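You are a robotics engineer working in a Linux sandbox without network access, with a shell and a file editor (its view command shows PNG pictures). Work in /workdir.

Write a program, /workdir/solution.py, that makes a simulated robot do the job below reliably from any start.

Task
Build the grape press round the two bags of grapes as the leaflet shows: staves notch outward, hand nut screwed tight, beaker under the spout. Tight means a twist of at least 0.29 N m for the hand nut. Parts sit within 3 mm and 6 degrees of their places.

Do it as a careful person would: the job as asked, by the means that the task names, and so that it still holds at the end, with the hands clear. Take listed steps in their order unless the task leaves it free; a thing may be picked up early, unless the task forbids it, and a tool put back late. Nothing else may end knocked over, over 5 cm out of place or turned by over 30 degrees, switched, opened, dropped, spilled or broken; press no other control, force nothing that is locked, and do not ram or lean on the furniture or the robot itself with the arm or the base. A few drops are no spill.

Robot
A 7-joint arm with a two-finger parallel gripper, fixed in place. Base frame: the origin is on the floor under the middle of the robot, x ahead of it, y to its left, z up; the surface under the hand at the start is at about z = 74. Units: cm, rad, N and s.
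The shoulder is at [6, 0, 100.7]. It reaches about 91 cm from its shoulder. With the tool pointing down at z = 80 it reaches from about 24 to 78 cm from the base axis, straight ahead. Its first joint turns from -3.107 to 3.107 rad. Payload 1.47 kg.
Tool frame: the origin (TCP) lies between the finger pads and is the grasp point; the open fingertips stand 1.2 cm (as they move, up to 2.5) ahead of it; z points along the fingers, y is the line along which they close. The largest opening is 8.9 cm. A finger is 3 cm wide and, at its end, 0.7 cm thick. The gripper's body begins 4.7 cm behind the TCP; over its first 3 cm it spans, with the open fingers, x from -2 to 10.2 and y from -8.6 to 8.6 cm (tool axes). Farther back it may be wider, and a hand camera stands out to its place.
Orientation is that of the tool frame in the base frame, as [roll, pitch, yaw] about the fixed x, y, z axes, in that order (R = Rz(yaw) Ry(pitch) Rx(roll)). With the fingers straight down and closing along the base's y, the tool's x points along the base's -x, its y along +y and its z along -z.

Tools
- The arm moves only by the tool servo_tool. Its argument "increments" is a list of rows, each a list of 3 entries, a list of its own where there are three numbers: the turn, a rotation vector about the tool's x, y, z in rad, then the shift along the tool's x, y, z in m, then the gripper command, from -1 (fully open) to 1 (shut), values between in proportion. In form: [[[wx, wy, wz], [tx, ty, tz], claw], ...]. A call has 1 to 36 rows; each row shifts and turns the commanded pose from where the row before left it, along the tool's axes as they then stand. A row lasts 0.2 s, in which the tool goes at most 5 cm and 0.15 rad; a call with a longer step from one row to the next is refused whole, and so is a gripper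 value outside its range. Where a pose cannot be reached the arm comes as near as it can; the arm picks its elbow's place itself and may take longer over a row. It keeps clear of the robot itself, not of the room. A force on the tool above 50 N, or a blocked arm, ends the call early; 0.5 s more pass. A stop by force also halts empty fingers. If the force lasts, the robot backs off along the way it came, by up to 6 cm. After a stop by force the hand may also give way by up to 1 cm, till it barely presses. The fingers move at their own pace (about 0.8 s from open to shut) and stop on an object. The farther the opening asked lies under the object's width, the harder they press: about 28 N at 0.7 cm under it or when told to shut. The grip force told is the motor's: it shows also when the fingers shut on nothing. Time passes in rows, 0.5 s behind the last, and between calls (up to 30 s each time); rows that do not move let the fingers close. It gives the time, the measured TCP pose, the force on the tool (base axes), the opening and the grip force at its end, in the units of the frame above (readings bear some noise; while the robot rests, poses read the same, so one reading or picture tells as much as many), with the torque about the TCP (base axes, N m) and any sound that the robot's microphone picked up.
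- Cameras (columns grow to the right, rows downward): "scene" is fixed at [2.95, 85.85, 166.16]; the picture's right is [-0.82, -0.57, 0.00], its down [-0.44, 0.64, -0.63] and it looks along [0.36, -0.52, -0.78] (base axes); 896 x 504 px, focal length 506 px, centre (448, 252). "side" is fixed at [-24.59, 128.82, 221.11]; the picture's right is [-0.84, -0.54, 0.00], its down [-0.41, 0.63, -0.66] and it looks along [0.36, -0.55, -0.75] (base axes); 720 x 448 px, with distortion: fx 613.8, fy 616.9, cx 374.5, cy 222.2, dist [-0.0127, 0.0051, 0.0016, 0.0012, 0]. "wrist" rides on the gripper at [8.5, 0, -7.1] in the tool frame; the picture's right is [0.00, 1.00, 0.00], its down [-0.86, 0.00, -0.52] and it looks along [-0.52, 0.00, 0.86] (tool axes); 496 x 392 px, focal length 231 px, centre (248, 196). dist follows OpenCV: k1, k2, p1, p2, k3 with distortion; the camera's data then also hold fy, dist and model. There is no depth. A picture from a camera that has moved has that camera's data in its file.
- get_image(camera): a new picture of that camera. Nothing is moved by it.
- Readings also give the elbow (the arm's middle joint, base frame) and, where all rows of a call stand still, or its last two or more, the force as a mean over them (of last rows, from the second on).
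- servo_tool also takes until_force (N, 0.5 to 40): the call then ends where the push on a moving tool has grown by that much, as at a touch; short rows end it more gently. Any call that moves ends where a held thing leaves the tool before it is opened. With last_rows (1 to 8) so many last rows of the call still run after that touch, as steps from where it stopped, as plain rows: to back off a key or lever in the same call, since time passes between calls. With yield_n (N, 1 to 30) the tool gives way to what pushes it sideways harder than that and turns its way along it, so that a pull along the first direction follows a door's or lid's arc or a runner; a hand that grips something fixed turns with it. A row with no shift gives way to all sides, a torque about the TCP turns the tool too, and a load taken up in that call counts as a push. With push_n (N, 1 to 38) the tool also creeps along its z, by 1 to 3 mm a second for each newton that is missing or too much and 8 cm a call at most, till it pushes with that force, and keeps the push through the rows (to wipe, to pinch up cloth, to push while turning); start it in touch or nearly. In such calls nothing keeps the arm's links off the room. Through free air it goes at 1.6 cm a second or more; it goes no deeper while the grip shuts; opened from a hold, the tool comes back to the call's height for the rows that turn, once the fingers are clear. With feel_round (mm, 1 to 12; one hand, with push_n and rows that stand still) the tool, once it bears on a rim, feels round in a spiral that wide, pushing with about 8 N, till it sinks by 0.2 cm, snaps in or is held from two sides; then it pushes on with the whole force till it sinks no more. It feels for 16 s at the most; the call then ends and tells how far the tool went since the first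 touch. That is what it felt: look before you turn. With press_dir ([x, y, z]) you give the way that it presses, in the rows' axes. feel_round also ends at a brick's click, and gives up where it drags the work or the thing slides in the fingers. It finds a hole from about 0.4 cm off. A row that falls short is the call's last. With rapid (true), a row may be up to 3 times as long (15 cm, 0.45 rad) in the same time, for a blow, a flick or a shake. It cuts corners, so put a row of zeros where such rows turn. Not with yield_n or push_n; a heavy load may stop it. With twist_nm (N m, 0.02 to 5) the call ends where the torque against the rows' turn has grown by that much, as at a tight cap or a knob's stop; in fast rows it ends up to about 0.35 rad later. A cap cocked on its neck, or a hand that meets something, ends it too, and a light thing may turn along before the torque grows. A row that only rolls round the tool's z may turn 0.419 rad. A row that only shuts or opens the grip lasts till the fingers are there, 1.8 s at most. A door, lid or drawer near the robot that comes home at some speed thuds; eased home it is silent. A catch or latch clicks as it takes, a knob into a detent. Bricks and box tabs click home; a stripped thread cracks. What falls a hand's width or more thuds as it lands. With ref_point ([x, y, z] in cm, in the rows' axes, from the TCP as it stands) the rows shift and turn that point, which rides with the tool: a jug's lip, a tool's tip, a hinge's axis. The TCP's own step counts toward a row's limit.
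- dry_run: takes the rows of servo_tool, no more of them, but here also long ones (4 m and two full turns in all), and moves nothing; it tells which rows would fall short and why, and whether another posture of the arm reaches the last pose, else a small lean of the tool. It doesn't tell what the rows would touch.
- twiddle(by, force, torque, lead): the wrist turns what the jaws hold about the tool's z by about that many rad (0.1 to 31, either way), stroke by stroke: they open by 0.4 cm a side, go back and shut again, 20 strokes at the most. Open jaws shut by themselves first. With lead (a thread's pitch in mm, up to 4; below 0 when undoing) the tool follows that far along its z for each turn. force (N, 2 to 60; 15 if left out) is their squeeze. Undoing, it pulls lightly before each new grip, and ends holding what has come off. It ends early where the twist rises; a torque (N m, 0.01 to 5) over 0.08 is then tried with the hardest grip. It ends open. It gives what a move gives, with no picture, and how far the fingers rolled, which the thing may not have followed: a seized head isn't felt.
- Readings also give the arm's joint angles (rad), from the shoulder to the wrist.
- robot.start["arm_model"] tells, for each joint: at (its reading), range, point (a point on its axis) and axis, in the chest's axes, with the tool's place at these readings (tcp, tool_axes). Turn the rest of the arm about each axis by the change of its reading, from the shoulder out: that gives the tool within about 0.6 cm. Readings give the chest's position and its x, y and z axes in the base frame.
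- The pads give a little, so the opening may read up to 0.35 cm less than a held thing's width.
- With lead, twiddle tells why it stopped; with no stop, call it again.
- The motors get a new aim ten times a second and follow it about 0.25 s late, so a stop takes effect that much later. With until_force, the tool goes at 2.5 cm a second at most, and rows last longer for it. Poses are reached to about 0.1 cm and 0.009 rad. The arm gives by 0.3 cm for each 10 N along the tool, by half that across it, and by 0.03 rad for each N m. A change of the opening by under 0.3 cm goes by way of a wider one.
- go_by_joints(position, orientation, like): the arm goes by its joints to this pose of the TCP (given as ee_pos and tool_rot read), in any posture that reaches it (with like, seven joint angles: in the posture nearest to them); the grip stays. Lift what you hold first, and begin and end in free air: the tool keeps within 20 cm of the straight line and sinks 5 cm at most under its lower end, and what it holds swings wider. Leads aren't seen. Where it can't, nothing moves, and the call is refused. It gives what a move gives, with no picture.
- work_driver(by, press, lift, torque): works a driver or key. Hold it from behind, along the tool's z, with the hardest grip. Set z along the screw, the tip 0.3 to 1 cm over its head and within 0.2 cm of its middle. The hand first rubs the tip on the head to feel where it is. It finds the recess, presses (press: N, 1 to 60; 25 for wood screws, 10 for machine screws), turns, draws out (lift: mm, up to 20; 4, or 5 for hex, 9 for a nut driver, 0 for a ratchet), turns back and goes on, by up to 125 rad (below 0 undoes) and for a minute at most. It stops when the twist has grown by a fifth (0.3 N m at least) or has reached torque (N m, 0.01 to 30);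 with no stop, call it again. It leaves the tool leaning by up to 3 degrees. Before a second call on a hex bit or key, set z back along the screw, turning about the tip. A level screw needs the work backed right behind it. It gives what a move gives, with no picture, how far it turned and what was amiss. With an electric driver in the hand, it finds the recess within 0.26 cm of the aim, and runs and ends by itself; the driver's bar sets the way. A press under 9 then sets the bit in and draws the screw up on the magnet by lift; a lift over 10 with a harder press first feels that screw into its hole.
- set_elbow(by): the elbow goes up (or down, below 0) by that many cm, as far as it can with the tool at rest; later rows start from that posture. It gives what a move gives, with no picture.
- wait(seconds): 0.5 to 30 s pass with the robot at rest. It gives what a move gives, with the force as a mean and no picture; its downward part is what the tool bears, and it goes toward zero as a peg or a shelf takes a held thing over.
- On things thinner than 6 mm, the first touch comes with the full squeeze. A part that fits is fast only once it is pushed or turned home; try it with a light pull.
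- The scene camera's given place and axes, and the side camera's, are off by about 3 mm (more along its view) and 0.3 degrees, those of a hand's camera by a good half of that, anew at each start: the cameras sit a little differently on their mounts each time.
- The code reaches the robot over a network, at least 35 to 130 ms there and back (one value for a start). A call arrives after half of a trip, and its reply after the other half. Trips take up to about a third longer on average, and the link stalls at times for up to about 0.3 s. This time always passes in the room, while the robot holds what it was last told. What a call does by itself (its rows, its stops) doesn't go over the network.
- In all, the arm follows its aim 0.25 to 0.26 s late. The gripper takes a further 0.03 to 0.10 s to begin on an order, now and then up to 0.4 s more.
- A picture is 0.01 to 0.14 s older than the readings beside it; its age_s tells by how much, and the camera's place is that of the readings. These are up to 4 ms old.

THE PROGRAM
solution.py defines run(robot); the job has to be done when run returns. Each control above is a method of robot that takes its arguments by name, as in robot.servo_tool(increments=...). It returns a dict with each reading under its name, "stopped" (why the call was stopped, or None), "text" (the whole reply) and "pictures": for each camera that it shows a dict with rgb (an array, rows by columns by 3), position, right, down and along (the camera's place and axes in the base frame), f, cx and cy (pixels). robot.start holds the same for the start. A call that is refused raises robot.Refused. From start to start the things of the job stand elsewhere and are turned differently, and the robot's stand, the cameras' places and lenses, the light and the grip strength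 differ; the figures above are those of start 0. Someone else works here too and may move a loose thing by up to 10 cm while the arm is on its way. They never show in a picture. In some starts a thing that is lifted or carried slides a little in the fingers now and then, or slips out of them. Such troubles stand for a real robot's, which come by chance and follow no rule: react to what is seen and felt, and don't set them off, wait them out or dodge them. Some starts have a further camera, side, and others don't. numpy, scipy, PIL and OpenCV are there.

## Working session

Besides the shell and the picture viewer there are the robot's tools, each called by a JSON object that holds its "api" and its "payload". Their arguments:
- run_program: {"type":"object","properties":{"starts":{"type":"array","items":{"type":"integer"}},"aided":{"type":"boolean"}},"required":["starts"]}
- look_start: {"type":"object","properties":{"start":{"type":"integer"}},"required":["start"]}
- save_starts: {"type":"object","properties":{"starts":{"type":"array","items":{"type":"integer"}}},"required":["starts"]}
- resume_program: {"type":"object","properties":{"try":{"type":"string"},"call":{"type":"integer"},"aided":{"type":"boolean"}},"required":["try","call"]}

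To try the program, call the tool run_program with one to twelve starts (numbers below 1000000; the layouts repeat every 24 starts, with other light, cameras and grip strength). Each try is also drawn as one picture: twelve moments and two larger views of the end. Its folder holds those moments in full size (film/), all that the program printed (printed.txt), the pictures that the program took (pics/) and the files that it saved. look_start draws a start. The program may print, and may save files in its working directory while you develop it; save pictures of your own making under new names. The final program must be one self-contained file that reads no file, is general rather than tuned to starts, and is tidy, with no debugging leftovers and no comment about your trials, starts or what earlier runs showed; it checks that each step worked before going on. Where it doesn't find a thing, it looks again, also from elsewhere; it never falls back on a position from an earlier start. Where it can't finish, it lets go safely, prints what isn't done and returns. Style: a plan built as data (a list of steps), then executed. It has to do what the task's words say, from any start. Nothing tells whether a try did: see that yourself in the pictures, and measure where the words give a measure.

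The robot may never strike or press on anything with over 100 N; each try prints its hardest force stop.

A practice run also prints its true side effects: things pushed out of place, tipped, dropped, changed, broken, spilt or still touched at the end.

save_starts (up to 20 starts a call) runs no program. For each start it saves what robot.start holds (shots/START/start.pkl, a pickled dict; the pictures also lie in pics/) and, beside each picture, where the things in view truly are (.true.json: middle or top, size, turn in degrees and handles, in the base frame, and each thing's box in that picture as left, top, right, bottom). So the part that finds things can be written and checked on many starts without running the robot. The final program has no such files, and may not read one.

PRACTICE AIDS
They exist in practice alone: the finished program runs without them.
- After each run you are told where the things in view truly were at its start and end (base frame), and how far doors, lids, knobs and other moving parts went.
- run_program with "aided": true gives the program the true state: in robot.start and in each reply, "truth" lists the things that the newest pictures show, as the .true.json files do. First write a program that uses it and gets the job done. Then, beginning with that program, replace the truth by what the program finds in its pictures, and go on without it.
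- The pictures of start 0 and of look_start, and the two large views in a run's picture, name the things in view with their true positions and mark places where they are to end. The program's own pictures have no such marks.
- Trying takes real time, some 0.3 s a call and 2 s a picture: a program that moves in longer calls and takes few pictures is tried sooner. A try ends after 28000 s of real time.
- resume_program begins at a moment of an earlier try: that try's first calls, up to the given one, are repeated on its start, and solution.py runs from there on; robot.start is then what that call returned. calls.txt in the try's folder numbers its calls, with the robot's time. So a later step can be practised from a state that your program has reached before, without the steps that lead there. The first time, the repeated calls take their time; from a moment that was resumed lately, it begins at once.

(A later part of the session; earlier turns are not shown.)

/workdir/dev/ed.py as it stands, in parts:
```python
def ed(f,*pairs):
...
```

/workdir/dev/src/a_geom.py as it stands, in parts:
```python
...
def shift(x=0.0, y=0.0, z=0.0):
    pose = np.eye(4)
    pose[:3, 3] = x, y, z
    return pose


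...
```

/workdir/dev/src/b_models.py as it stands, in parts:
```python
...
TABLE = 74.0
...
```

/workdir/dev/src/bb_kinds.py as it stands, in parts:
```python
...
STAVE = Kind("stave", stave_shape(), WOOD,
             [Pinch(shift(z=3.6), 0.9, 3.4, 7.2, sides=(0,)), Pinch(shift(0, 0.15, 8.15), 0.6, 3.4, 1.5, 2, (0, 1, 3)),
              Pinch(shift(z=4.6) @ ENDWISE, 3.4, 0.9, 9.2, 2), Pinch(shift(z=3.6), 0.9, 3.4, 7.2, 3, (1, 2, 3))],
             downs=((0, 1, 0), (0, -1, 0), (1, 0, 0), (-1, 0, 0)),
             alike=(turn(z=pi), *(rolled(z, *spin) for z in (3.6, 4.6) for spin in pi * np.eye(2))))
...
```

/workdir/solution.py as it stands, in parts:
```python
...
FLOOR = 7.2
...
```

```bash
cd /workdir/dev; cat mock.py; cat debug.py; cat mk.sh; cat mkr.py; cat sm.sh; cat lg.sh; cat ed.py; cat drop.py
```

```text
# kinematic mock of the robot; vision replaced by truth after the survey
from lib import *
import traceback
F=pickle.load(open('fix.pkl','rb'))
class Mock:
    class Refused(Exception): pass
    def __init__(s,n,drops={}):
        s.start=start(n%24);s.d=survey(n);s.arm=Arm(s);s.pose=s.arm.pose;s.j=s.arm.joints;s.o=8.9;s.held=None;s.n=0;s.drops=dict(drops)
        s.sc=Scene(s.d['press'])
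        for k,sh in (('rack',RACK),('tray',TRAY),('leaf',LEAFLET)): s.sc.fixtures[sh]=Body(sh,F[n][k])
        s.sc.parts=[Part(KINDS[k],p) for k,p in pickle.load(open(f'/tmp/parts{n}.pkl','rb'))]
    def rep(s,st=None):
        s.n+=1
        return {'ee_pos':s.pose[:3,3],'tool_rot':Rotation.from_matrix(s.pose[:3,:3]).as_euler('xyz'),'joint angles':s.j,'opening':s.o,'ft_force':[0,0,0],'stopped':st}
    def set(s,p):
        s.pose=p
        if s.held: s.held.pose=p@s.rel
    def go_by_joints(s,position,orientation,like):
        p=shift(*position);p[:3,:3]=Rotation.from_euler('xyz',orientation).as_matrix();s.set(p);s.j=np.array(like)
        if s.held and s.held.kind.name in s.drops:
            s.held.pose=s.drops.pop(s.held.kind.name)(s);s.held=None;s.o=0;return s.rep('the held thing left the tool')
        return s.rep()
    def release(s):
        p=s.held;s.held=None
        if p.lowest<TABLE+4:
            flat=p.pose[:3,:3]@p.kind.nearest_down(p.pose);m=p.middle;ax=np.cross(flat,[0,0,-1])
            p.pose=shift(*m)@turn(*unit(ax)*np.arccos(min(1,-flat[2])))@shift(*-m)@p.pose
            p.pose=shift(z=s.sc.ground(m[None])[0]-p.lowest)@p.pose
    def servo_tool(s,increments,until_force=None):
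        st=None
        for w,t,c in increments:
            o=(1-c)/2*s.arm.widest;new=s.pose@shift(*np.array(t)*100)@turn(*w)
            if s.held and until_force and norm(t)<.0016 and new[2,3]<s.pose[2,3]-.05 and len(increments)>4:
                b=Body(s.held.shape,new@s.rel);gs=[s.sc.press@x.place for x in PLAN if x.kind is s.held.kind]
                gs=[g for g in gs if norm((moved(g,b.shape.middle)-b.middle)[:2])<.5]
                z=gs[0][2,3]+(1.05 if s.held.kind is NUT else 0) if gs else s.sc.ground(b.middle[None])[0]
                if b.lowest<z: s.set(shift(z=z-b.lowest)@new);st='touch';break
            s.set(new)
            if s.held and o>s.o+.1: s.release()
            if not s.held:
                if o<.01:
                    for p in s.sc.parts:
                        g=np.array(list(product(np.linspace(-1.5,1.5,13),np.arange(-s.o/2,s.o/2,.04),np.linspace(-3.5,0,15))));
                        for _ in range(2):
                            pts=g+[0,0,fingertip(o)];i=p.shape.distance(moved(inv(p.pose)@s.pose,pts))<0 if norm(p.middle-s.pose[:3,3])<12 else np.zeros(1,bool)
                            if i.any(): o=np.ptp(pts[i,1]);s.held=p;s.rel=inv(s.pose)@p.pose
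                        if s.held: break
                s.o=o
        s.j=s.arm.solve(s.pose)[0][0]
        return s.rep(st)
    def twiddle(s,by,**k):
        if by>0: s.set(shift(z=-1.05)@s.pose);s.held=None;s.o+=.8;return s.rep('the twist at the wrist rose to the torque asked for')
        s.set(shift(z=1.05)@s.pose);return s.rep()
M=[None];real={k:getattr(Scene,k) for k in ('settle','trust','stirred')};rsl=Worker.spot_lost
def near(kind,pose):
    c=[p for p in M[0].sc.parts if p.kind is kind and norm(p.middle-moved(pose,kind.shape.middle))<1.5]
    return (kind.nearest_twin(c[0].pose,pose),.7) if c else (pose,.1)
class FV:
    def __init__(s,w): s.eye=(w.arm.pose@w.mount)[:3,3]
def spot(w,views,place=None):
    for p in M[0].sc.parts:
        ks=[k for k,_ in w.lost]
        if p.kind in ks and all(norm(p.middle-q.middle)>.5 for q in w.scene.parts): w.scene.parts.append(Part(p.kind,p.pose));del w.lost[ks.index(p.kind)]
def held(w,part):
    if M[0].held: part.pose=part.kind.nearest_twin(M[0].rel,part.pose)
    return .7
Scene.settle=lambda s,kind,pose,*a:near(kind,pose);Scene.trust=lambda s,kind,pose,*a:near(kind,pose)[1];Scene.stirred=lambda *a:False
import lib;lib.evidence=lambda *a:0;lib.likeness=lambda s,p,v,b:np.zeros(len(p)) if isinstance(v[0],FV) else likeness(s,p,v,b)
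Worker.spot_lost=spot;Worker.see_held=held
Worker.snap=lambda w:M[0].d['V'].pop(0) if M[0].d['V'] else FV(w)
def quick(n,drops={},upto=None):
    m=M[0]=Mock(n,drops);m.d['V']=[];w=Worker(m,[copy(x) for x in PLAN]);w.scene=Scene(m.sc.press);w.scene.fixtures=m.sc.fixtures
    used=[];seats(w)
    for st in w.plan:
        if st.title==upto or upto is None: break
        p=[p for p in m.sc.parts if p.kind is st.kind and p not in used][0];p.pose=m.sc.press@st.place;used.append(p)
    w.scene.parts=[Part(p.kind,p.pose) for p in m.sc.parts]
    for st,p in zip(w.plan,used): st.part=w.scene.parts[m.sc.parts.index(p)]
    return m,w
if __name__=='__main__':
  for n in map(int,sys.argv[1:]):
    t=time.time();M[0]=Mock(n);print('start',n)
    try: run(M[0])
    except Exception: print(traceback.format_exc())
    print(n,'calls',M[0].n,'cpu',round(time.time()-t),flush=True)


# ======== development harness
import pickle, time, traceback
np.set_printoptions(precision=2, suppress=True, linewidth=200)
LOG=[]; W=[None]; NC=[0]
def fmt(T):
    w=W[0]
    if w and w.scene: T=inv(w.scene.press)@T
    return "[%.2f %.2f %.2f] u%.0f,%.0f%s y%.1f"%(*T[:3,3],*T[:2,2]*1000,'' if T[2,2]>0 else 'v',np.degrees(bearing(T[:,0])))
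def wrapm(cls,name,after=None,before=None):
    if not hasattr(cls,name): return
    f=getattr(cls,name)
    def g(self,*a,**k):
        b=before(self,*a,**k) if before else None
        r=f(self,*a,**k)
        if after: after(self,r,b,*a,**k)
        return r
    setattr(cls,name,g)
def _snap(self,v,b):
    NC[0]+=1
    LOG.append(dict(lost=[(k.name,p) for k,p in self.lost],png=cv2.imencode('.png',v.rgb)[1],f=v.focal,c=v.centre+.5,cam=v.pose,tool=self.arm.pose,opening=self.arm.opening,fits=[],
        parts=[(p.kind.name,p.pose) for p in self.scene.parts] if self.scene else [],load=[(p.kind.name,p.pose) for p in self.load]))
    print(f"  #{NC[0]} PIC {len(LOG)-1}")
wrapm(Worker,'snap',_snap)
wrapm(Worker,'__init__',lambda self,r,b,*a:W.__setitem__(0,self))
def _call(self,r,b,tool,**k):
    NC[0]+=1; rp=self.reply; k=dict(k); n=len(k.pop('increments',[])); [k.pop(x,0) for x in ('position','like','orientation')]
    ld=W[0].load if W[0] else []
    extra={x:rp[x] for x in rp if not x.startswith('stopped') and x not in ('time_s','ee_pos','tool_rot','ft_force','wrist_torque','opening','finger_force','joint angles','elbow','chest position','chest axes','stopped','text','pictures','truth','mean force',"joints allow a turn about the tool's z of")}
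    print(f"  #{NC[0]} {tool[:5]}{n or ''} {' '.join(f'{a[0]}{b}' for a,b in k.items())} t{rp['time_s']:.0f} {'L' if ld else 'T'}{fmt(self.pose@ld[0].pose if ld else self.pose)} F{self.force} o{self.opening} {'STOP '+r.replace('the force on the tool changed by as much as was asked','touch').split('; the commanded')[0] if r else ''} {extra or ''}")
wrapm(Arm,'call',_call)
def _held(self,r,b,part,*a,**k):
    LOG[-1]['fits'].append((part.kind.name,self.arm.pose@part.pose))
    print(f"    held: change {unscrew(shift(z=-1.5)@part.pose@inv(b)@shift(z=1.5)).round(3).tolist()} {r} {fmt(self.arm.pose@part.pose)}")
wrapm(Worker,'see_held',_held,lambda self,part,*a,**k:part.pose)
def _exam(self,r,b,part,views):
    for e in LOG[-len(views):]: e['fits'].append((part.kind.name,part.pose))
    print(f"    examine {part.kind.name}: {fmt(part.pose)} trust {r:.2f} lead {part.lead:.0f} moved {np.array(apart(b,part.pose))} each {np.array([self.trust(part.kind,part.pose,[v],self.bodies(part)) for v in views])}")
wrapm(Scene,'examine',_exam,lambda self,part,views:part.pose)
wrapm(Scene,'stirred',lambda self,r,b,part,views:r and print('    STIRRED',part.kind.name,fmt(part.pose)))
wrapm(Scene,'find_parts',lambda self,r,b,*a,**k:[print('    found',p.kind.name,fmt(p.pose),round(self.trust(p.kind,p.pose,a[3],self.bodies(p)),2)) for p in r])
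wrapm(Scene,'find_staves',lambda self,r,b,*a,**k:print('    found staves',len(self.parts)))
wrapm(Worker,'pick',None,lambda self,part,start,g,v:print('    grip',part.kind.name,'w',start.widths[g],fmt(start.hold(g)[0]),'tip',moved(part.kind.grips[0][g],[0,0,fingertip(start.widths[g]-.3)]),'cost %.2f'%start.grip_cost[g],'way',start.seat.way.round(1).tolist()))
wrapm(Worker,'drag',None,lambda self,part:print('TEST drag',part.kind.name,fmt(part.pose)))
wrapm(Worker,'put',None,lambda self,part,end,*a,**k:print('    put',part.kind.name,fmt(end.pose)))
def _do(self,step,*a,**k):
    print(f"== {step.title} /{step.attempts} (call {NC[0]}, cpu {time.process_time():.0f})")
    if self.scene and not self.load:
        STATES[NC[0]]=dict(mount=self.mount,press=self.scene.press,fix=[self.scene.fixtures[s].pose for s in FIXTURES],title=step.title,
        parts=[(p.kind.name,p.pose,[s.title for s in self.plan if s.part is p]) for p in self.scene.parts],flags=[(p.doubted,p.tight) for p in self.scene.parts],claw=self.arm.claw,aim=self.arm.aim,
        lost=[(k.name,p) for k,p in self.lost],searched=self.searched,trail=list(self.trail),shunned=list(self.scene.shunned),swing=self.swing)
STATES={}
wrapm(Worker,'attempt',None,_do)
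_T=Trouble.__init__
def _tinit(self,*a): print('  !! Trouble',*a); _T(self,*a)
Trouble.__init__=_tinit
_run=run
RESUME=None
def resume(robot):
    import base64
    call,start,st=pickle.loads(base64.b64decode(RESUME)); NC[0]=call
    for k,v in start.items(): robot.start.setdefault(k,v)
    robot.start.setdefault('pictures',{})
    robot.start['pictures'].setdefault('wrist',dict(position=[0,0,0],right=[1,0,0],down=[0,1,0],along=[0,0,1]))
    KN={s.kind.name:s.kind for s in PLAN}; KN['plate']=PLATE
    def stock(self,*a):
        self.mount=st['mount']; self.scene=Scene(st['press']); self.arm.claw=st['claw']; self.arm.aim=st['aim']
        for s,p in zip(FIXTURES,st['fix']): self.scene.fixtures[s]=Body(s,p)
        self.scene.find_staves([])
        for s in self.plan: s.seat=Seat(s.kind,st['press']@s.place,np.array(s.way)@st['press'][:3,:3].T,s.slack);self.scene.seats.append(s.seat)
        for i,(k,p,titles) in enumerate(st['parts']):
            part=Part(KN[k],p); self.scene.parts.append(part)
            if 'flags' in st: part.doubted,part.tight=st['flags'][i]
            for s in self.plan:
                if s.title in titles: s.part=part
        if 'lost' in st:
            self.lost=[(KN[k],p) for k,p in st['lost']]; self.searched=st['searched']; self.trail=st['trail']; self.scene.shunned=st['shunned']; self.swing=st['swing']
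    wrapm(Worker,'__init__',stock)
def run(robot):
    if RESUME: resume(robot)
    try: _run(robot)
    except Exception: print(traceback.format_exc())
    w=W[0]
    pickle.dump(dict(start={k:v for k,v in robot.start.items() if k in ('arm_model','chest position','chest axes')},log=LOG,mount=w.mount,states=STATES,press=w.scene and w.scene.press,fix=w.scene and [w.scene.fixtures[s].pose for s in FIXTURES if s in w.scene.fixtures]),open('log.pkl','wb'))
    print(f'cpu {time.process_time():.0f}'+' '*3000)
cd /workdir/dev; cat src/*.py $@ > ../solution.py; python -c "compile(open('../solution.py').read(),'s','exec')"
from lib import *
import base64,os
d=runlog(sys.argv[1]); call=int(sys.argv[2]) if sys.argv[2].isdigit() else [c for c,s in d['states'].items() if s['title']==sys.argv[2]][0]
os.system('sh mk.sh debug.py '+' '.join(sys.argv[3:]))
open('../solution.py','a').write('RESUME=%r\n'%base64.b64encode(pickle.dumps((call,d['start'],d['states'][call]))))
print('resume at call',call)
# summary of runs: sh dev/sm.sh 018
for d in /workdir/runs/$1*; do echo "### $(basename $d)"; awk '/^== /{t=$0; sub(/^== /,"",t); sub(/, cpu.*/,")",t)} /!! Trouble|STIRRED|Traceback|Error|Not done|is built|^cpu|TEST/{s=$0; sub(/^ +/,"",s); sub(/ +$/,"",s); sub(/!! Trouble /,"",s); if (s==l) n++; else {if(n) print "     x" n+1; n=0; print "  " t ": " substr(s,1,150)}; l=s} /^    found/{if (t!~/^beaker.* \/1 /) print $0}' $d/printed.txt; done
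# sh dev/lg.sh 019_start26 FROMCALL TOCALL [grep pattern]
awk -v a=$2 -v b=$3 '/^ +#[0-9]+ /{n=substr($1,2)+0} n>=a&&n<=b' /workdir/runs/$1/printed.txt | grep -v '^[a-z]' | grep -E "${4:-.}" | sed -E 's/^ +//; s/ t[0-9]+ / /; s/STOP stopped in row/r/; s/: touch//; s/ +/ /g; s/, cpu [0-9]+//' | awk '/PIC/{printf "p%s ",$3; next}{print}' | cut -c1-170
def ed(f,*pairs):
    p='/workdir/dev/src/'+f+'.py' if '.' not in f else '/workdir/dev/'+f;s=open(p).read()
    for a,b in zip(pairs[::2],pairs[1::2]):
        if isinstance(a,tuple):
            i=s.index(a[0]);j=s.index(a[1],i+1) if a[1] else len(s);s=s[:i]+b+s[j:]
        else:
            assert s.count(a)==1,(s.count(a),a);s=s.replace(a,b)
    open(p,'w').write(s)

# ---- harness: let parts go on purpose, to practise the recovery
RNG=[None]; PLANNED=[None]; DROPPED=set(); CUR=[None]; RATE={'stave':.3}; SPAN=[0,1.15]
wrapm(Worker,'attempt',None,lambda self,step:CUR.__setitem__(0,step.title))
def _carry(self,part,seat,*a):
    if RNG[0] is None: RNG[0]=np.random.default_rng(int(abs(self.mount[0,3])*1e6))
    r=RNG[0]
    if CUR[0] not in DROPPED and r.random()<RATE.get(part.kind.name,.5):
        tool=None
        h=Holds(self.arm,self.scene,part,seat,False,self.width)
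        if shared_grip(h,h) is None: return
        poses=route(self.arm,self.scene,shift(*seat.way[0])@h.hold(0)[0],self.load)
        if not poses: return
        DROPPED.add(CUR[0])
        J=np.vstack([self.arm.joints,self.arm.solve(poses)[0]]);P=self.arm.forward(J)[0];L=np.r_[0,np.cumsum(norm(np.diff(P[:,:3,3],axis=0),axis=1)+.1)]
        u=min(r.uniform(*SPAN),1)*L[-1];k=min(np.searchsorted(L,u),len(L)-1)
        self.follow(poses[:k-1]+[self.arm.forward((J[k-1]+(J[k]-J[k-1])*(u-L[k-1])/(L[k]-L[k-1]))[None])[0][0]])
        print('TEST drop',part.kind.name,fmt(self.arm.pose@part.pose))
        self.arm.grip(self.width+.4);self.arm.grip(self.width+.4);self.arm.grip(0);self.expect(None)
    DROPPED.add(CUR[0])
wrapm(Worker,'carry',None,_carry)
```

```bash
cd /workdir/dev; cat src/bb_kinds.py src/dd_scene.py
```

```text
# ---------------------------------------------------------------- the kinds of parts

@dataclass
class Pinch:
    """Two opposite faces for the pads. The frame lies between them; they span its x and z.

    The fingers may come from its `sides`, counted in quarter turns from its z to its x, to some `depths`.
    """
    frame: np.ndarray
    width: float
    length: float
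    height: float
    cost: float = 0.0
    sides: tuple = (0, 1, 2, 3)
    depths: tuple = (1.2, 1.8, 2.5, 3.2)


@dataclass(eq=False)
class Kind:
    """A kind of part. It looks the same after 1 / `folds` of a turn and, if `flips`, upside down.

    `hue` gives the middle and the spread of its colour, `downs` the ways it may lie once fallen
    and `alike` the moves after which it looks nearly the same.
    """
    name: str
    shape: Shape
    hue: tuple
    pinches: list
    folds: int = 1
    flips: bool = False
    downs: tuple = ()
    alike: tuple = ()

    @cached_property
    def twins(self):
        sides = [np.eye(4), rolled(self.shape.middle[2], y=pi)][:1 + self.flips]
        return np.array([side @ turn(z=2 * pi * k / self.folds) for side in sides for k in range(self.folds)])

    def nearest_twin(self, pose, goal):
        """The same pose, told in the way that is nearest to a goal."""
        twins = pose @ self.twins
        pose = twins[np.einsum("nij,ij->n", twins[:, :3, :3], goal[:3, :3]).argmax()]
        if self.folds > 2:
            pose = pose @ turn(z=bearing(goal[:3, 0] @ pose[:3, :3]))
        return pose

    def resting(self, down):
        """The pose in which a direction of the part points down and it lies on the origin."""
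        pose = np.eye(4)
        pose[:3, :3] = Rotation.align_vectors([[0, 0, -1]], [unit(np.array(down, float))])[0].as_matrix()
        return shift(*-moved(pose, self.shape.middle)[:2], -Body(self.shape, pose).lowest) @ pose

    @cached_property
    def rests(self):
        return [self.resting(down) for down in ((0, 0, -1), *self.downs)]

    @cached_property
    def tipped(self):
        """The ways to rest, level or leaning a little to some side."""
        tips = [np.eye(4)] + [turn(*axis, 0) for axis in circle(0.35, 6)]
        return [self.resting(-(tip @ rest)[2, :3]) for rest in self.rests for tip in tips]

    @cached_property
    def slants(self):
        """Poses with the middle at the origin and, all in all, every direction of the part downward."""
        downs = [SIGHTS[0]]
        for sight in SIGHTS:
            if np.max(self.twins[:, :3, :3] @ sight @ np.transpose(downs)) < 0.97:
                downs.append(sight)
        return [shift(*-moved(pose, self.shape.middle)) @ pose for pose in map(self.resting, downs)]

    def nearest_down(self, pose):
        """The direction of the part that would point down if it came to rest from a pose."""
        downs = np.vstack([-(rest @ self.twins)[:, 2, :3] for rest in self.rests])
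        return downs[np.argmin(downs @ pose[2, :3])]

    @cached_property
    def grips(self):
        """The ways to hold it: tool poses in its frame, with their widths and costs."""
        rows = [row for pinch in self.pinches for quarter in pinch.sides for row in self.grips_of(pinch, quarter)]
        return [np.array(column) for column in zip(*rows)]

    def grips_of(self, pinch, quarter):
        """The grips on a pinch from one of its four sides. A large patch near the weight is cheap."""
        frame = pinch.frame @ turn(y=quarter * pi / 2)
        wide, top = np.roll([pinch.length / 2, pinch.height / 2], quarter)
        steps = np.linspace(-0.95, 0.95, 20)
        face = np.array([(x * wide, 0, z * top) for x in steps for z in steps])
        points = moved(inv(frame), self.shape.frame)
        ledges = points[(np.abs(points[:, 1]) > pinch.width / 2 + 0.1) & (points[:, 2] < 0.01 - top), 2]
        bottom = ledges.max(initial=points[:, 2].min())
        weight = moved(inv(frame), self.shape.core.mean(axis=0))
        floors = {max(top - depth, bottom + min(0.1 * (top - bottom) + 0.08, 0.25)) for depth in pinch.depths}
        for floor, offset, lean in product(floors, np.linspace(-1, 1, 19) * (wide + 1.2), np.arange(-4, 5) * pi / 12):
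            height = floor + 1.5 * abs(np.sin(lean))
            tips = shift(offset - np.tan(lean) * (top - height) / 2, 0, height) @ turn(y=lean) @ DOWN
            x, _, z = moved(inv(tips), face).T
            touched = (np.abs(x) < 1.5) & (z < 0) & (z > -3.6)
            area = touched.mean() * 4 * wide * top
            if area > min(0.35, 1.2 * wide * top):
                patch = face[touched]
                lever = abs(patch[:, 0].mean() - weight[0]) / norm(patch.std(axis=0))
                cost = pinch.cost + 1.5 / area + 0.1 * lever + 0.4 * abs(x[touched].mean())
                for side in (0, pi):
                    yield frame @ tips @ shift(z=-fingertip(pinch.width - 0.3)) @ turn(z=side), pinch.width, cost


GREY, WOOD = (0.1, -0.08, 0.2, 0.2), (0.38, -0.53, 0.22, 0.25)
ENDWISE, FLATWISE = turn(z=pi / 2), turn(x=pi / 2)
BEAKER = Kind("beaker", Shape([np.vstack([drum(2.52, 0), drum(2.61, 4.6)])], outline(drum(2.32, 4.6))),
              (0.13, -0.12, 0.25, 0.28),
              [Pinch(shift(z=2.3), 5.2, 1, 4.6, sides=(0, 1, 2)), Pinch(shift(z=2.3) @ FLATWISE, 4.6, 3, 5, 4, (0,))],
              24, downs=((1, 0, 0), (0, 0, 1)), alike=(rolled(2.3, pi),))
BAG = Kind("bag", bag_shape(), (0.36, 0.05, 0.33, 0.19),
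           [Pinch(shift(z=2.9), 3.8, 3.2, 5, sides=(0, 1)),
            Pinch(shift(0, -0.3, 2.9) @ FLATWISE, 5.8, 5, 2.8, sides=(0, 1, 2)),
            Pinch(shift(0, -1.2, 2.9) @ ENDWISE, 8.6, 1.2, 3, 1, (1,), (1.2,)),
            Pinch(shift(0, -2.575, 2.9) @ turn(z=1.27) @ shift(0.98, 0.21), 8.55, 2, 3, 1, (3,), (2.85,))],
           flips=True, downs=((0, -1, 0), (0, 1, 0)), alike=tuple(rolled(2.9, k * pi / 2) for k in (1, 2, 3)))
STAVE = Kind("stave", stave_shape(), WOOD,
             [Pinch(shift(z=3.6), 0.9, 3.4, 7.2, sides=(0,)), Pinch(shift(0, 0.15, 8.15), 0.6, 3.4, 1.5, 2, (0, 1, 3)),
              Pinch(shift(z=4.6) @ ENDWISE, 3.4, 0.9, 9.2, 2), Pinch(shift(z=3.6), 0.9, 3.4, 7.2, 3, (1, 2, 3))],
             downs=((0, 1, 0), (0, -1, 0), (1, 0, 0), (-1, 0, 0)),
             alike=(turn(z=pi), *(rolled(z, *spin) for z in (3.6, 4.6) for spin in pi * np.eye(2))))
HOOP = Kind("hoop", hoop_shape(), GREY,
            [Pinch(shift(7.2, 0, 0.8), 1.12, 2.4, 1.6, sides=(0, 1)),
             *(Pinch(turn(z=k * pi / 4) @ shift(0, 5.86, 0.8), 0.28, 3, 1.6, sides=(0,)) for k in (-1, 0, 1)),
             *(Pinch(turn(z=k * pi / 4) @ shift(0, -5, 0.8) @ FLATWISE, 1.6, 1, 2, 5, (0,)) for k in (-1, 0, 1)),
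             Pinch(shift(7.2, 0, 0.8) @ FLATWISE, 1.6, 2.4, 1.12, 4, (1,))], 2, True)
PLATE = Kind("half plate", Shape([level(segment(4.85, 0.66, 12) - [0, 2.6], 0, 1.2),
                                  box(-3.08, 3.08, -0.6, 0.6, 1.2, 2.6)]), WOOD,
             [Pinch(shift(z=1.9), 1.2, 6.16, 1.4, sides=(0, 1, 3)),
              Pinch(shift(z=1.9) @ ENDWISE, 6.16, 1.2, 1.4, sides=(0, 1, 3)),
              Pinch(shift(0, 0.155, 0.6), 4.19, 3, 1.2, 1.5), Pinch(shift(z=1.3) @ FLATWISE, 2.6, 6.16, 1.2, 3)],
             downs=((0, -1, 0), (0, 1.4, 1.65), (0, -1.4, 1.34), (0, 0, 1)))
BLOCK = Kind("block", Shape([box(-3.9, 3.9, -1, 1, 0, 2.2)]), (0.2, -0.39, 0.2, 0.22),
             [Pinch(shift(z=1.1), 2, 7.8, 2.2, sides=(0, 1)), Pinch(shift(z=1.1) @ ENDWISE, 7.8, 2, 2.2, sides=(0, 1)),
              Pinch(shift(z=1.1) @ FLATWISE, 2.2, 7.8, 2, sides=(0, 1))],
             2, True, ((0, 1, 0), (1, 0, 0)), (rolled(1.1, pi / 2),))
DISC = Kind("disc", ring_shape(2.78, 0.68, 1.2), GREY,
            [Pinch(shift(z=0.6), 5.56, 1, 1.2, sides=(0, 1)), Pinch(shift(z=0.6) @ FLATWISE, 1.2, 1, 5.5, 3, (0,))],
            24, True, ((1, 0, 0),))
WASHER = Kind("washer", ring_shape(1.5, 0.67, 0.6), (0.3, -0.9, 0.27, 0.42),
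              [Pinch(shift(z=0.3), 3, 1, 0.6, sides=(0, 1)), Pinch(shift(z=0.3) @ FLATWISE, 0.6, 1, 3, 3, (0,))],
              24, True)
NUT = Kind("hand nut", nut_shape(), (1.25, -0.14, 0.7, 0.3),
           [*(Pinch(shift(z=1.8) @ turn(z=k * pi / 12), 5.4, 1.5, 1.4, sides=(0, 1, 2)) for k in range(4)),
            Pinch(shift(z=1.3) @ FLATWISE, 2.6, 1, 2.6, 3, (0,))],
           6, downs=((0, 0, 1), (0, 0.6, -0.8), (0.6, 0, -0.8), (1, 0, 0), (0, 1, 0)), alike=(rolled(1.3, pi),))


# ---------------------------------------------------------------- what stands where

STANDING = (1, 1, 0.005, 3e-4, 3e-4, 0.3)
LIFT = ((0, 0, 4),)
NUDGES = np.array([shift(*nudge) for nudge in product(np.linspace(-1, 1, 13), repeat=3)])


class Part(Body):
    """A part of the press. It is `doubted` while it may have moved since it was last looked at.

    `lead` is the evidence gathered for the way round that it lies, `gripped` its pose in the tool frame
    when it was picked up, `misses` how often that failed since.
    """

    def __init__(self, kind, pose):
        super().__init__(kind.shape, pose)
        self.kind, self.doubted, self.tight, self.gripped, self.misses = kind, False, False, None, 0
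        self.lead = 6 * (pose[2, 2] > 0.9)


class Seat(Body):
    """A place for a part of some kind, with the way of offsets that leads there and the empty hand's way out.

    The way ends `slack` above the place; from there the part slides home by itself.
    """

    def __init__(self, kind, pose, way, slack=0.0):
        super().__init__(kind.shape, pose)
        self.kind, self.way, self.slack = kind, np.array(way, float), slack
        self.way_out = [*self.way[self.way[:, 2] > 4], *LIFT]


def probes(kind, poses):
    """For many poses, a dozen points inside the part."""
    return (poses[:, :3, :3] @ kind.shape.core[:12].T).swapaxes(1, 2) + poses[:, None, :3, 3]


def buried(kind, poses, others):
    """For many poses, the share of the part that would be inside other bodies."""
    points = probes(kind, poses).reshape(-1, 3)
    inside = np.zeros(len(points), bool)
    for body in others:
        local = moved(inv(body.pose), points)
        near = ((local > body.shape.low) & (local < body.shape.high)).all(axis=1)
        inside[near] |= body.shape.distance(local[near]) < 0
    return inside.reshape(len(poses), -1).mean(axis=1)


def tint(kind, poses, views):
    """For many poses, the share of the part that would have its colour in the pictures."""
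    points = probes(kind, poses)
    good, count = np.zeros(len(poses)), np.zeros(len(poses))
    for view in views:
        cells = view.cells(view.project(points))
        fits = norm((view.hues - np.float32(kind.hue[:2])) / np.float32(kind.hue[2:]), axis=2) < 1
        good += (fits * view.free)[cells].sum(axis=1)
        count += view.free[cells].sum(axis=1)
    return good / (count + 1)


class Scene:
    """The press, the things around it and the parts, as last seen.

    `shunned` are the tool poses where the hand had no luck, `phantoms` the parts that proved not to be there.
    """

    def __init__(self, press):
        self.press = press
        self.fixtures = {PRESS: Body(PRESS, press)}
        self.parts, self.seats, self.pockets, self.shunned, self.phantoms = [], [], [], [], []

    def bodies(self, *left_out):
        return [body for body in (*self.fixtures.values(), *self.parts) if body not in left_out]

    def room(self, points):
        """How far points are from the walls and the table."""
        x, y, z = np.moveaxis(moved(inv(self.press), points), -1, 0)
        return np.minimum(np.minimum(SIDE_WALL - x, BACK_WALL - y), z)

    def clearance(self, body, others, enough=1.0):
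        return gap(body, others, min(enough, self.room(moved(body.pose, body.shape.corners)).min()))

    def ground(self, points):
        """The height of the table or the board under each point."""
        points = np.c_[points[:, :2], np.full(len(points), TABLE + BOARD / 2)]
        on_board = [body.shape.distance(moved(inv(body.pose), points)) < 0 for body in self.fixtures.values()]
        return TABLE + BOARD * np.any(on_board, axis=0)

    def spots(self, step=1.0):
        """Places all over the bench where a part could lie."""
        spots = moved(self.press, list(product(np.arange(BENCH_END, SIDE_WALL, step),
                                               np.arange(BENCH_FRONT - 1, 30, step), [0])))
        spots[:, 2] = self.ground(spots)
        return spots

    def perches(self, spots):
        """Points over some spots where the middle of a part may be that leans or lies on something."""
        points = np.vstack([spots + [0, 0, z] for z in np.arange(1, 23)])
        near = np.min([body.shape.distance(moved(inv(body.pose), points)) for body in self.bodies()], axis=0)
        return points[(near > 0.1) & (near < 3.2)]

    def seat_near(self, part):
        """The seat that a part is in or just above, if there is one."""
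        return next((seat for seat in self.seats + self.pockets
                     if seat.kind is part.kind and norm((part.middle - seat.middle) * [1, 1, 0.3]) < 1), None)

    def in_sight(self, part, eye):
        """Which of some points in a part nothing hides from an eye."""
        points = moved(part.pose, part.shape.core[:30])
        hidden = [body.shape.hides(moved(inv(body.pose), points), moved(inv(body.pose), eye), 0)
                  for body in self.bodies(part)]
        return points[~np.any(hidden, axis=0)]

    def stirred(self, part, views):
        """Whether the views show a part's place well, and the part seems to have moved."""
        others = self.bodies(part)
        views = [view for view in views
                 if norm(view.eye - part.middle) < 34 and view.shows(self.in_sight(part, view.eye)).sum() > 20]
        if len(views) < 2:
            return False
        pose = fit(part.shape, part.pose, views, others=others)
        old, new = (support(part.shape, each, views, others) for each in (part.pose, pose))
        return new < 0.3 or (new > 1.8 * old and np.dot(apart(pose, part.pose), [1, 2]) > 0.5)

    def find_fixture(self, shape, side, views, reach=15):
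        """Seeks the rack, the tray or the leaflet on its side of the press."""
        yaws = bearing(self.press[:, 0]) + np.arange(-0.7, 0.71, 0.05)
        poses = scatter(lattice(moved(self.press, [*side, 0]), reach, 1), [np.eye(4)], yaws)
        others = [self.fixtures[PRESS]]
        poses = [fit(shape, pose, views, others=others, leeway=STANDING)
                 for pose in search(shape, poses, views, 4, stray=(0.4, 0.4, 0, 0, 0, 0.03))]
        scores = [support(shape, pose, views, others) for pose in poses]
        if max(scores) > 0.35:
            self.fixtures[shape] = Body(shape, poses[np.argmax(scores)])

    def trust(self, kind, pose, views, others):
        """How well edges and colour bear a part out."""
        return support(kind.shape, pose, views, others) * min(1, 0.3 + 1.4 * tint(kind, pose[None], views)[0])

    def settle(self, kind, pose, views, others, reaches=(4, 3, 2, 1.5)):
        """Fits a part's pose, flat on the ground if the pictures allow it. Gives it with its trust."""
        pose = fit(kind.shape, pose, views, reaches, others)
        trust = self.trust(kind, pose, views, others)
        flat = pose[:3, :3] @ kind.nearest_down(pose)
        middle = moved(pose, kind.shape.middle)
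        laid = shift(*middle) @ turn(*np.cross(flat, [0, 0, -1])) @ shift(*-middle) @ pose
        drop = self.ground(moved(pose, kind.shape.core[:40])).max() - Body(kind.shape, laid).lowest
        if flat[2] < -0.975 and abs(drop) < 0.5:
            laid = fit(kind.shape, shift(z=drop) @ laid, views, (2, 1.5), others, STANDING)
            laid_trust = self.trust(kind, laid, views, others)
            if laid_trust > 0.93 * trust:
                return laid, laid_trust
        return pose, trust

    def examine(self, part, views):
        """Fits a part's pose anew, and makes sure that it is not just a lookalike. Gives its trust."""
        kind, others, seat = part.kind, self.bodies(part), self.seat_near(part)
        rough = self.settle(kind, part.pose, views, others, (6, 4, 3, 2, 1.5))[0]
        nudged = np.vstack([NUDGES @ rough, NUDGES @ part.pose])
        starts = [kind.nearest_twin(seat.pose, part.pose)] if seat else []
        starts += [rough, *leaders(kind.shape, nudged, likeness(kind.shape, nudged, views, 2), 4, 0.4)]
        fits = [self.settle(kind, pose, views, others, (3, 2, 1.5)) for pose in starts]
        pose = max(fits, key=lambda pair: pair[1] * (1.08 if pair is fits[0] else 1))[0]
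        poses = [pose] + [self.settle(kind, pose @ move, views, others)[0] for move in kind.alike]
        scores = [evidence(kind.shape, pose, views, others)
                  + part.lead * (apart(kind.nearest_twin(pose, part.pose), part.pose)[1] < 0.7) for pose in poses]
        part.pose, part.lead = poses[np.argmax(scores)], min(np.ptp(sorted(scores)[-2:]), 10)
        return self.trust(kind, part.pose, views, others)

    def plausible(self, part):
        """Whether a new part would rest on something and go through nothing."""
        others = self.bodies()
        return abs(self.clearance(part, others)) < 0.5 and buried(part.kind, part.pose[None], others)[0] < 0.2

    def candidates(self, kind, spots, rests, views):
        """The likeliest poses for a part of a kind that rests in some ways at some spots."""
        poses, scores = [], []
        for rest in rests:
            count = 24 * (1 + (kind is HOOP))
            yaws = np.arange(count // (kind.folds if rest[2, 2] > 0.999 else 1)) * 2 * pi / count
            likely = spots if kind is HOOP else spots[tint(kind, scatter(spots, [rest], [0]), views) > 0.2]
            tries = scatter(likely, [rest], yaws)
            score = likeness(kind.shape, tries, views, 4)
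            best = np.argsort(-score)[:1500]
            if len(best):
                poses.append(tries[best])
                scores.append(score[best] * np.minimum(1, 0.3 + 1.2 * tint(kind, tries[best], views))
                              * np.clip(1.2 - 2 * buried(kind, tries[best], self.bodies()), 0, 1))
        if not poses:
            return []
        return search(kind.shape, leaders(kind.shape, np.vstack(poses), np.hstack(scores), 60, 2), views, 10, 4)

    def find_parts(self, wanted, spots, perches, views):
        """Seeks parts of the wanted kinds: upright, then fallen, then on other things. Adds and gives them."""
        wanted, found, seen = list(wanted), [], []
        for stage, least in enumerate((0.52, 0.52, 0.36)):
            others = self.bodies()
            blanked = [view.unexplained(others) for view in views if wanted]
            for kind in dict.fromkeys(wanted):
                places, rests = [(spots, kind.rests[:1]), (spots, kind.tipped), (perches, kind.slants)][stage]
                poses = [seat.pose for seat in self.seats + self.pockets if seat.kind is kind and self.plausible(seat)]
                for pose in (*poses, *self.candidates(kind, places, rests, blanked)):
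                    seen.append(Part(kind, self.settle(kind, pose, views, others, (3, 2, 1.5))[0]))
            trusts = {part: self.belief(part, views, blanked) for part in seen if part.kind in wanted}
            for part in sorted(trusts, key=trusts.get, reverse=True):
                if trusts[part] > least and part.kind in wanted and self.plausible(part):
                    wanted.remove(part.kind)
                    found.append(part)
                    self.parts.append(part)
        return found

    def belief(self, part, views, blanked):
        """The trust in a new part. It is less if it has fallen, or was a phantom before."""
        trust = np.mean([self.trust(part.kind, part.pose, each, self.bodies()) for each in (views, blanked)])
        fooled = sum(other.kind is part.kind and norm(other.middle - part.middle) < 1 for other in self.phantoms)
        return trust * (1 if part.pose[2, 2] > 0.7 else 0.9) * 0.85 ** fooled

    def find_staves(self, views):
        """Notes the rack's pockets, and adds the staves that stand in them."""
        self.pockets = [Seat(STAVE, self.fixtures[RACK].pose @ shift(x, y, BOARD), ((0, 0, 4.5), (0, 0, 2.7)))
                        for x, y in product((9.3, 3.1, -3.1, -9.3), (-3.1, 3.1))]
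        self.parts += [Part(STAVE, pocket.pose) for pocket in self.pockets if any(
            self.trust(STAVE, pocket.pose @ turn(z=side), views, self.bodies()) > 0.26 for side in (0, pi))]
```

```bash
cd /workdir/dev; export OMP_NUM_THREADS=1 OPENBLAS_NUM_THREADS=1
python - <<'E'
from ed import ed
ed('mock.py',"""        p=s.held;s.held=None
        if p.lowest<TABLE+4:""","""        p=s.held;s.held=None
        if p.kind is STAVE and p.lowest>TABLE+7: p.pose=shift(z=TABLE+FLOOR-p.lowest)@p.pose
        if p.lowest<TABLE+4:""")
E
(python mock.py 26 & python mock.py 45; wait) 2>&1 | tail -20; cat t24.py; sed -n 1,116p src/b_models.py
```

```text
start 26
The press is built and the hand nut is tight.
26 calls 435 cpu 46
start 45
The press is built and the hand nut is tight.
45 calls 479 cpu 52
from mock import *
np.set_printoptions(precision=2,suppress=True,linewidth=200)
for s in map(int,sys.argv[1:]):
  out=''
  for k in range(8):
    title=f'stave {k+1}';m,w=quick(s,upto=title);sc=w.scene;st=[x for x in w.plan if x.title==title][0];p=w.choose(st)
    a=w.holds(p);b=Holds(w.arm,sc,p,st.seat,False);g=shared_grip(a,b)
    if g is None: out+=' NONE';continue
    G=p.kind.grips[0][g];t=moved(G,[0,0,fingertip(a.widths[g]-.3)]);out+=f' w{a.widths[g]}({t[0]:.1f},{t[2]:.1f},{np.degrees(np.arcsin(G[0,2])):.0f})'
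  print(s,out,flush=True)


# ---------------------------------------------------------------- models of the things

TABLE = 74.0
BOARD = 1.1
DOWN = np.diag([1.0, -1, -1, 1])


def drum(radius, *heights, count=32):
    return level(circle(radius, count), *heights)


def ring_shape(radius, hole, height):
    return Shape([drum(radius, 0, height)], outline(drum(hole, height, count=16))
                 + outline(drum(hole, 0, count=16), (0, 0, -1)))


def press_shape():
    """The base of the press. Its origin is on the table under the spindle, x toward the spout."""
    rims = [circle(radius, 24, pi / 24) for radius in (8.3, 7.93)]
    lines = outline(level(octagon(6.29), 9.2)) + outline(level(octagon(4.66), 9.16))
    lines += outline(level(rectangle(-8.78, 14.39, -8.59, 8.59), BOARD))
    lines += outline(drum(0.48, 21.03, count=12))
    for rim in rims:
        lines += outline(level(rim, 8.82), closed=False)
    lines += outline(drum(2.93, BOARD + 0.42) + [11.3, 0, 0])
    strokes = [[[8.1, side * 1.11, 8.82], [10.3, side * 1.11, 7.74]] for side in (-1, 1)]
    bulk = [box(-8.8, 14.4, -8.6, 8.6, 0, BOARD), drum(4.6, 0, 1.8, count=12), drum(3.2, 0, 7, count=8),
            level(rims[0], 6.9, 7.3), box(-4.7, 4.7, -0.58, 0.58, 7, 8.75),
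            np.vstack([drum(0.6, 7, 20.85, count=12), drum(0.48, 21.03, count=12)]),
            np.vstack([box(7.9, 8, -1.1, 1.1, 6.9, 8.8), box(10.3, 10.4, -1.1, 1.1, 6.9, 7.7)])]
    for k in range(8):
        spin = turn(z=k * pi / 4)
        strokes += [moved(spin, [[x, -1.6, z], [x, 1.6, z]]) for x, z in ((5.91, 9.2), (4.98, 9.16))]
        strokes += [moved(spin, [[5, y, 9.16], [5.8, y, 9.16]]) for y in (-1.73, 1.73)]
        bulk.append(moved(spin, level(np.vstack([octagon(6.29)[:2], octagon(4.68)[:2]]), 7, 9.16)))
        bulk.append(moved(spin, level(np.vstack([rims[0][:4], rims[1][:4:3]]), 7, 8.82)))
    for stroke in strokes:
        lines += outline(np.array(stroke), closed=False)
    return Shape(lines=lines, bulk=bulk, step=0.5)


def rack_shape():
    """The rack on its board. Its origin is on the table amid the eight pockets."""
    rails, lines = [], outline(level(rectangle(-13, 13, -6.3, 23.6), BOARD))
    for y in (-3.1, 3.1):
        rails += [box(-12, 12, y + side * 0.56, y + side * 1.29, BOARD, 3.3) for side in (-1, 1)]
        for x, half in product((-6.2, 0, 6.2), (0.59, 1.29)):
            lines += outline(level(rectangle(x - half, x + half, y - 0.56, y + 0.56), 3.3))[1::2]
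    return Shape(rails, lines, [box(-13, 13, -6.3, 23.6, 0, BOARD)], step=0.8)


def leaflet_shape():
    lean = turn(x=1.06)
    sheet = moved(lean, level(rectangle(-21, 21, 0.8, 30.6), 0))
    return Shape(lines=outline(sheet, lean[:3, 2]), bulk=[np.vstack([sheet, sheet * [1, 1, 0]])], step=1)


def bag_shape():
    plan = segment(4.48, 0.67, 10) - [0, 2.575]
    return Shape([np.vstack([level(0.9 * plan - [0, 0.03], 0, 5.8), level(plan, 0.43, 5.37)])], rounded=True)


def stave_shape():
    """A stave, upright, with its notch toward -y."""
    tenon = np.vstack([box(-1.7, 1.7, -0.15, 0.45, 7.2, 8.75), level(rectangle(-1.7, 1.7, 0.11, 0.45), 9.2)])
    seams = [edge for side in (-1, 1)
             for edge in outline(level([(side * 1.7, -0.15), (side * 1.7, 0.45)], 7.2), (side, 0, 0), False)]
    return Shape([box(-1.7, 1.7, -0.45, 0.45, 0, 7.2), tenon], seams, step=0.25)


def hoop_shape():
    wall = level(np.vstack([octagon(6)[:2], octagon(5.72)[:2]]), 0, 1.6)
    walls = [moved(turn(z=k * pi / 4), wall) for k in range(8)]
    lines = [edge for solid in walls for edge in edges_of(solid) if norm(edge[1] - edge[0]) > 3]
    return Shape([box(side * 6, side * 8.4, -0.56, 0.56, 0, 1.6) for side in (-1, 1)], lines, walls)


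def nut_shape():
    lobes = np.vstack([tip + circle(0.9, 18, bearing(tip) - pi / 6)[:4] for tip in circle(1.75, 6)])
    knob = np.vstack([level(0.95 * lobes, 1.0, 2.6), level(lobes, 1.25, 2.35)])
    return Shape([knob, drum(1.3, 0, 1.0, count=20)], outline(drum(0.64, 2.6, count=16))
                 + outline(drum(0.64, 0, count=16), (0, 0, -1)))


def fingertip(opening):
    """How far the fingertips stand ahead of the TCP."""
    return np.sqrt(5.5 ** 2 - (opening / 2 - 0.9) ** 2) - 2.99


@cache
def hand_shape(opening):
    """The gripper with its camera and the wrist, in the tool frame."""
    pad, tip = opening / 2, fingertip(opening)
    finger = [box(-1.5, 1.5, pad, pad + 0.7, tip - 2.2, tip),
              box(-1.6, 1.6, pad, pad + 1.15, tip - 4, tip - 2.1),
              np.vstack([box(-1.6, 1.6, pad + 0.4, pad + 1.7, tip - 5.1, tip - 4),
                         box(-1.6, 1.6, 1.3, 2.7, -8, -7)]),
              level([(pad + 1.2, tip - 4.1), (pad + 3, tip - 5.3), (5.3 + 0.8 * pad, tip - 6.3 - 0.4 * pad),
                     (5.2 + 0.8 * pad, tip - 6.8 - 0.4 * pad), (4.5, -9.5)], -0.8, 0.8)[:, [2, 0, 1]]]
    body = [box(-2, 2, -5.2, 5.2, -7.7, -4.7),
            np.vstack([level(rectangle(-2, 2, -5.2, 5.2), -7.7), box(-3.8, 3.8, -4.6, 4.6, -15, -11)]),
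            box(-6, -3, -2.2, 2.2, -13.6, -9), drum(5, -30, -15, count=8),
            box(7.2, 11.2, -2.2, 2.2, -10.3, -6.2),
            np.vstack([box(3, 4, -0.6, 0.6, -13.8, -12), box(8, 9, -0.6, 0.6, -10, -8.3)])]
    return Shape(bulk=finger + [solid * [1, -1, 1] for solid in finger] + body)


PRESS, RACK, LEAFLET = press_shape(), rack_shape(), leaflet_shape()
TRAY = Shape([box(-13, 13, -15, 15, 0, BOARD)], step=1)
BALL = Shape(bulk=[np.vstack([drum(6.5, -2.7, 2.7, count=8), drum(2.7, -6.5, 6.5, count=8)])])
FUNNEL = Shape(bulk=[np.vstack([drum(3.6, 0.4, count=12), drum(8.5, 6, 20, count=12)])])

# The bench that the press is fixed to, in the press's frame: its front edge, its free end and the walls.
BENCH_FRONT, BENCH_END, SIDE_WALL, BACK_WALL = -23.0, -50.0, 67.0, 54.0
```

```bash
cd /workdir/dev; export OMP_NUM_THREADS=1 OPENBLAS_NUM_THREADS=1; python mkr.py 022_start51 298
```

```text
resume at call 298
```

{"api": "resume_program", "payload": {"try": "022_start51", "call": 298, "aided": true}}

```text
start 51: the program ran to its end; ended at 1070 s after 336 calls; force stops 0; side effects: none; picture: runs/024_start51/film.png
truly, at the start (base frame, cm): juice beaker middle [41.1, -21.5, 77.4], turned 170.0 degrees; bag of grapes middle [64.0, -0.5, 78.0], turned 31.0 degrees; half round plate middle [57.0, -25.5, 75.3], turned -168.0 degrees; press block middle [37.4, 9.0, 75.1], turned 162.0 degrees; bag of grapes middle [68.5, -13.6, 78.0], turned -70.0 degrees; half round plate middle [58.9, -15.4, 76.4], turned -90.0 degrees; press block middle [72.2, 10.7, 75.1], turned -98.0 degrees; basket stave middle [40.4, 59.6, 79.7], turned -91.0 degrees; basket stave middle [40.2, 53.4, 79.7], turned -91.0 degrees; basket stave middle [40.1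, 47.2, 79.7], turned -91.0 degrees; basket stave middle [40.0, 41.0, 79.7], turned -91.0 degrees; basket stave middle [46.6, 59.5, 79.7], turned -91.0 degrees; basket stave middle [46.4, 53.3, 79.7], turned -91.0 degrees; basket stave middle [46.3, 47.1, 79.7], turned -91.0 degrees; basket stave middle [46.1, 40.9, 79.7], turned -91.0 degrees; basket hoop middle [62.5, 59.9, 75.8], turned 118.0 degrees
truly, at the end (base frame, cm): juice beaker middle [56.5, 11.5, 77.5], turned 133.0 degrees; bag of grapes middle [59.2, 22.8, 84.1], turned -89.0 degrees; half round plate middle [57.0, -25.5, 75.3], turned -168.0 degrees; press block middle [37.4, 9.0, 75.1], turned 162.0 degrees; bag of grapes middle [53.8, 22.7, 84.1], turned 89.0 degrees; half round plate middle [58.9, -15.4, 76.4], turned -90.0 degrees; press block middle [72.2, 10.7, 75.1], turned -98.0 degrees; basket stave middle [52.6, 26.7, 85.8], turned -135.0 degrees; basket stave middle [60.3, 26.7, 85.8], turned 135.0 degrees; basket stave middle [60.4, 19.0, 85.8], turned 45.0 degrees; basket stave middle [52.7, 19.0, 85.8], turned -45.0 degrees; basket stave middle [56.5, 28.3, 85.8], turned 180.0 degrees; basket stave middle [61.9, 22.9, 85.8], turned 90.0 degrees; basket stave middle [56.5, 17.4, 85.8], turned 0.0 degrees; basket stave middle [51.0, 22.8, 85.8], turned -90.0 degrees; basket hoop middle [62.5, 59.9, 75.8], turned 118.0 degrees
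```

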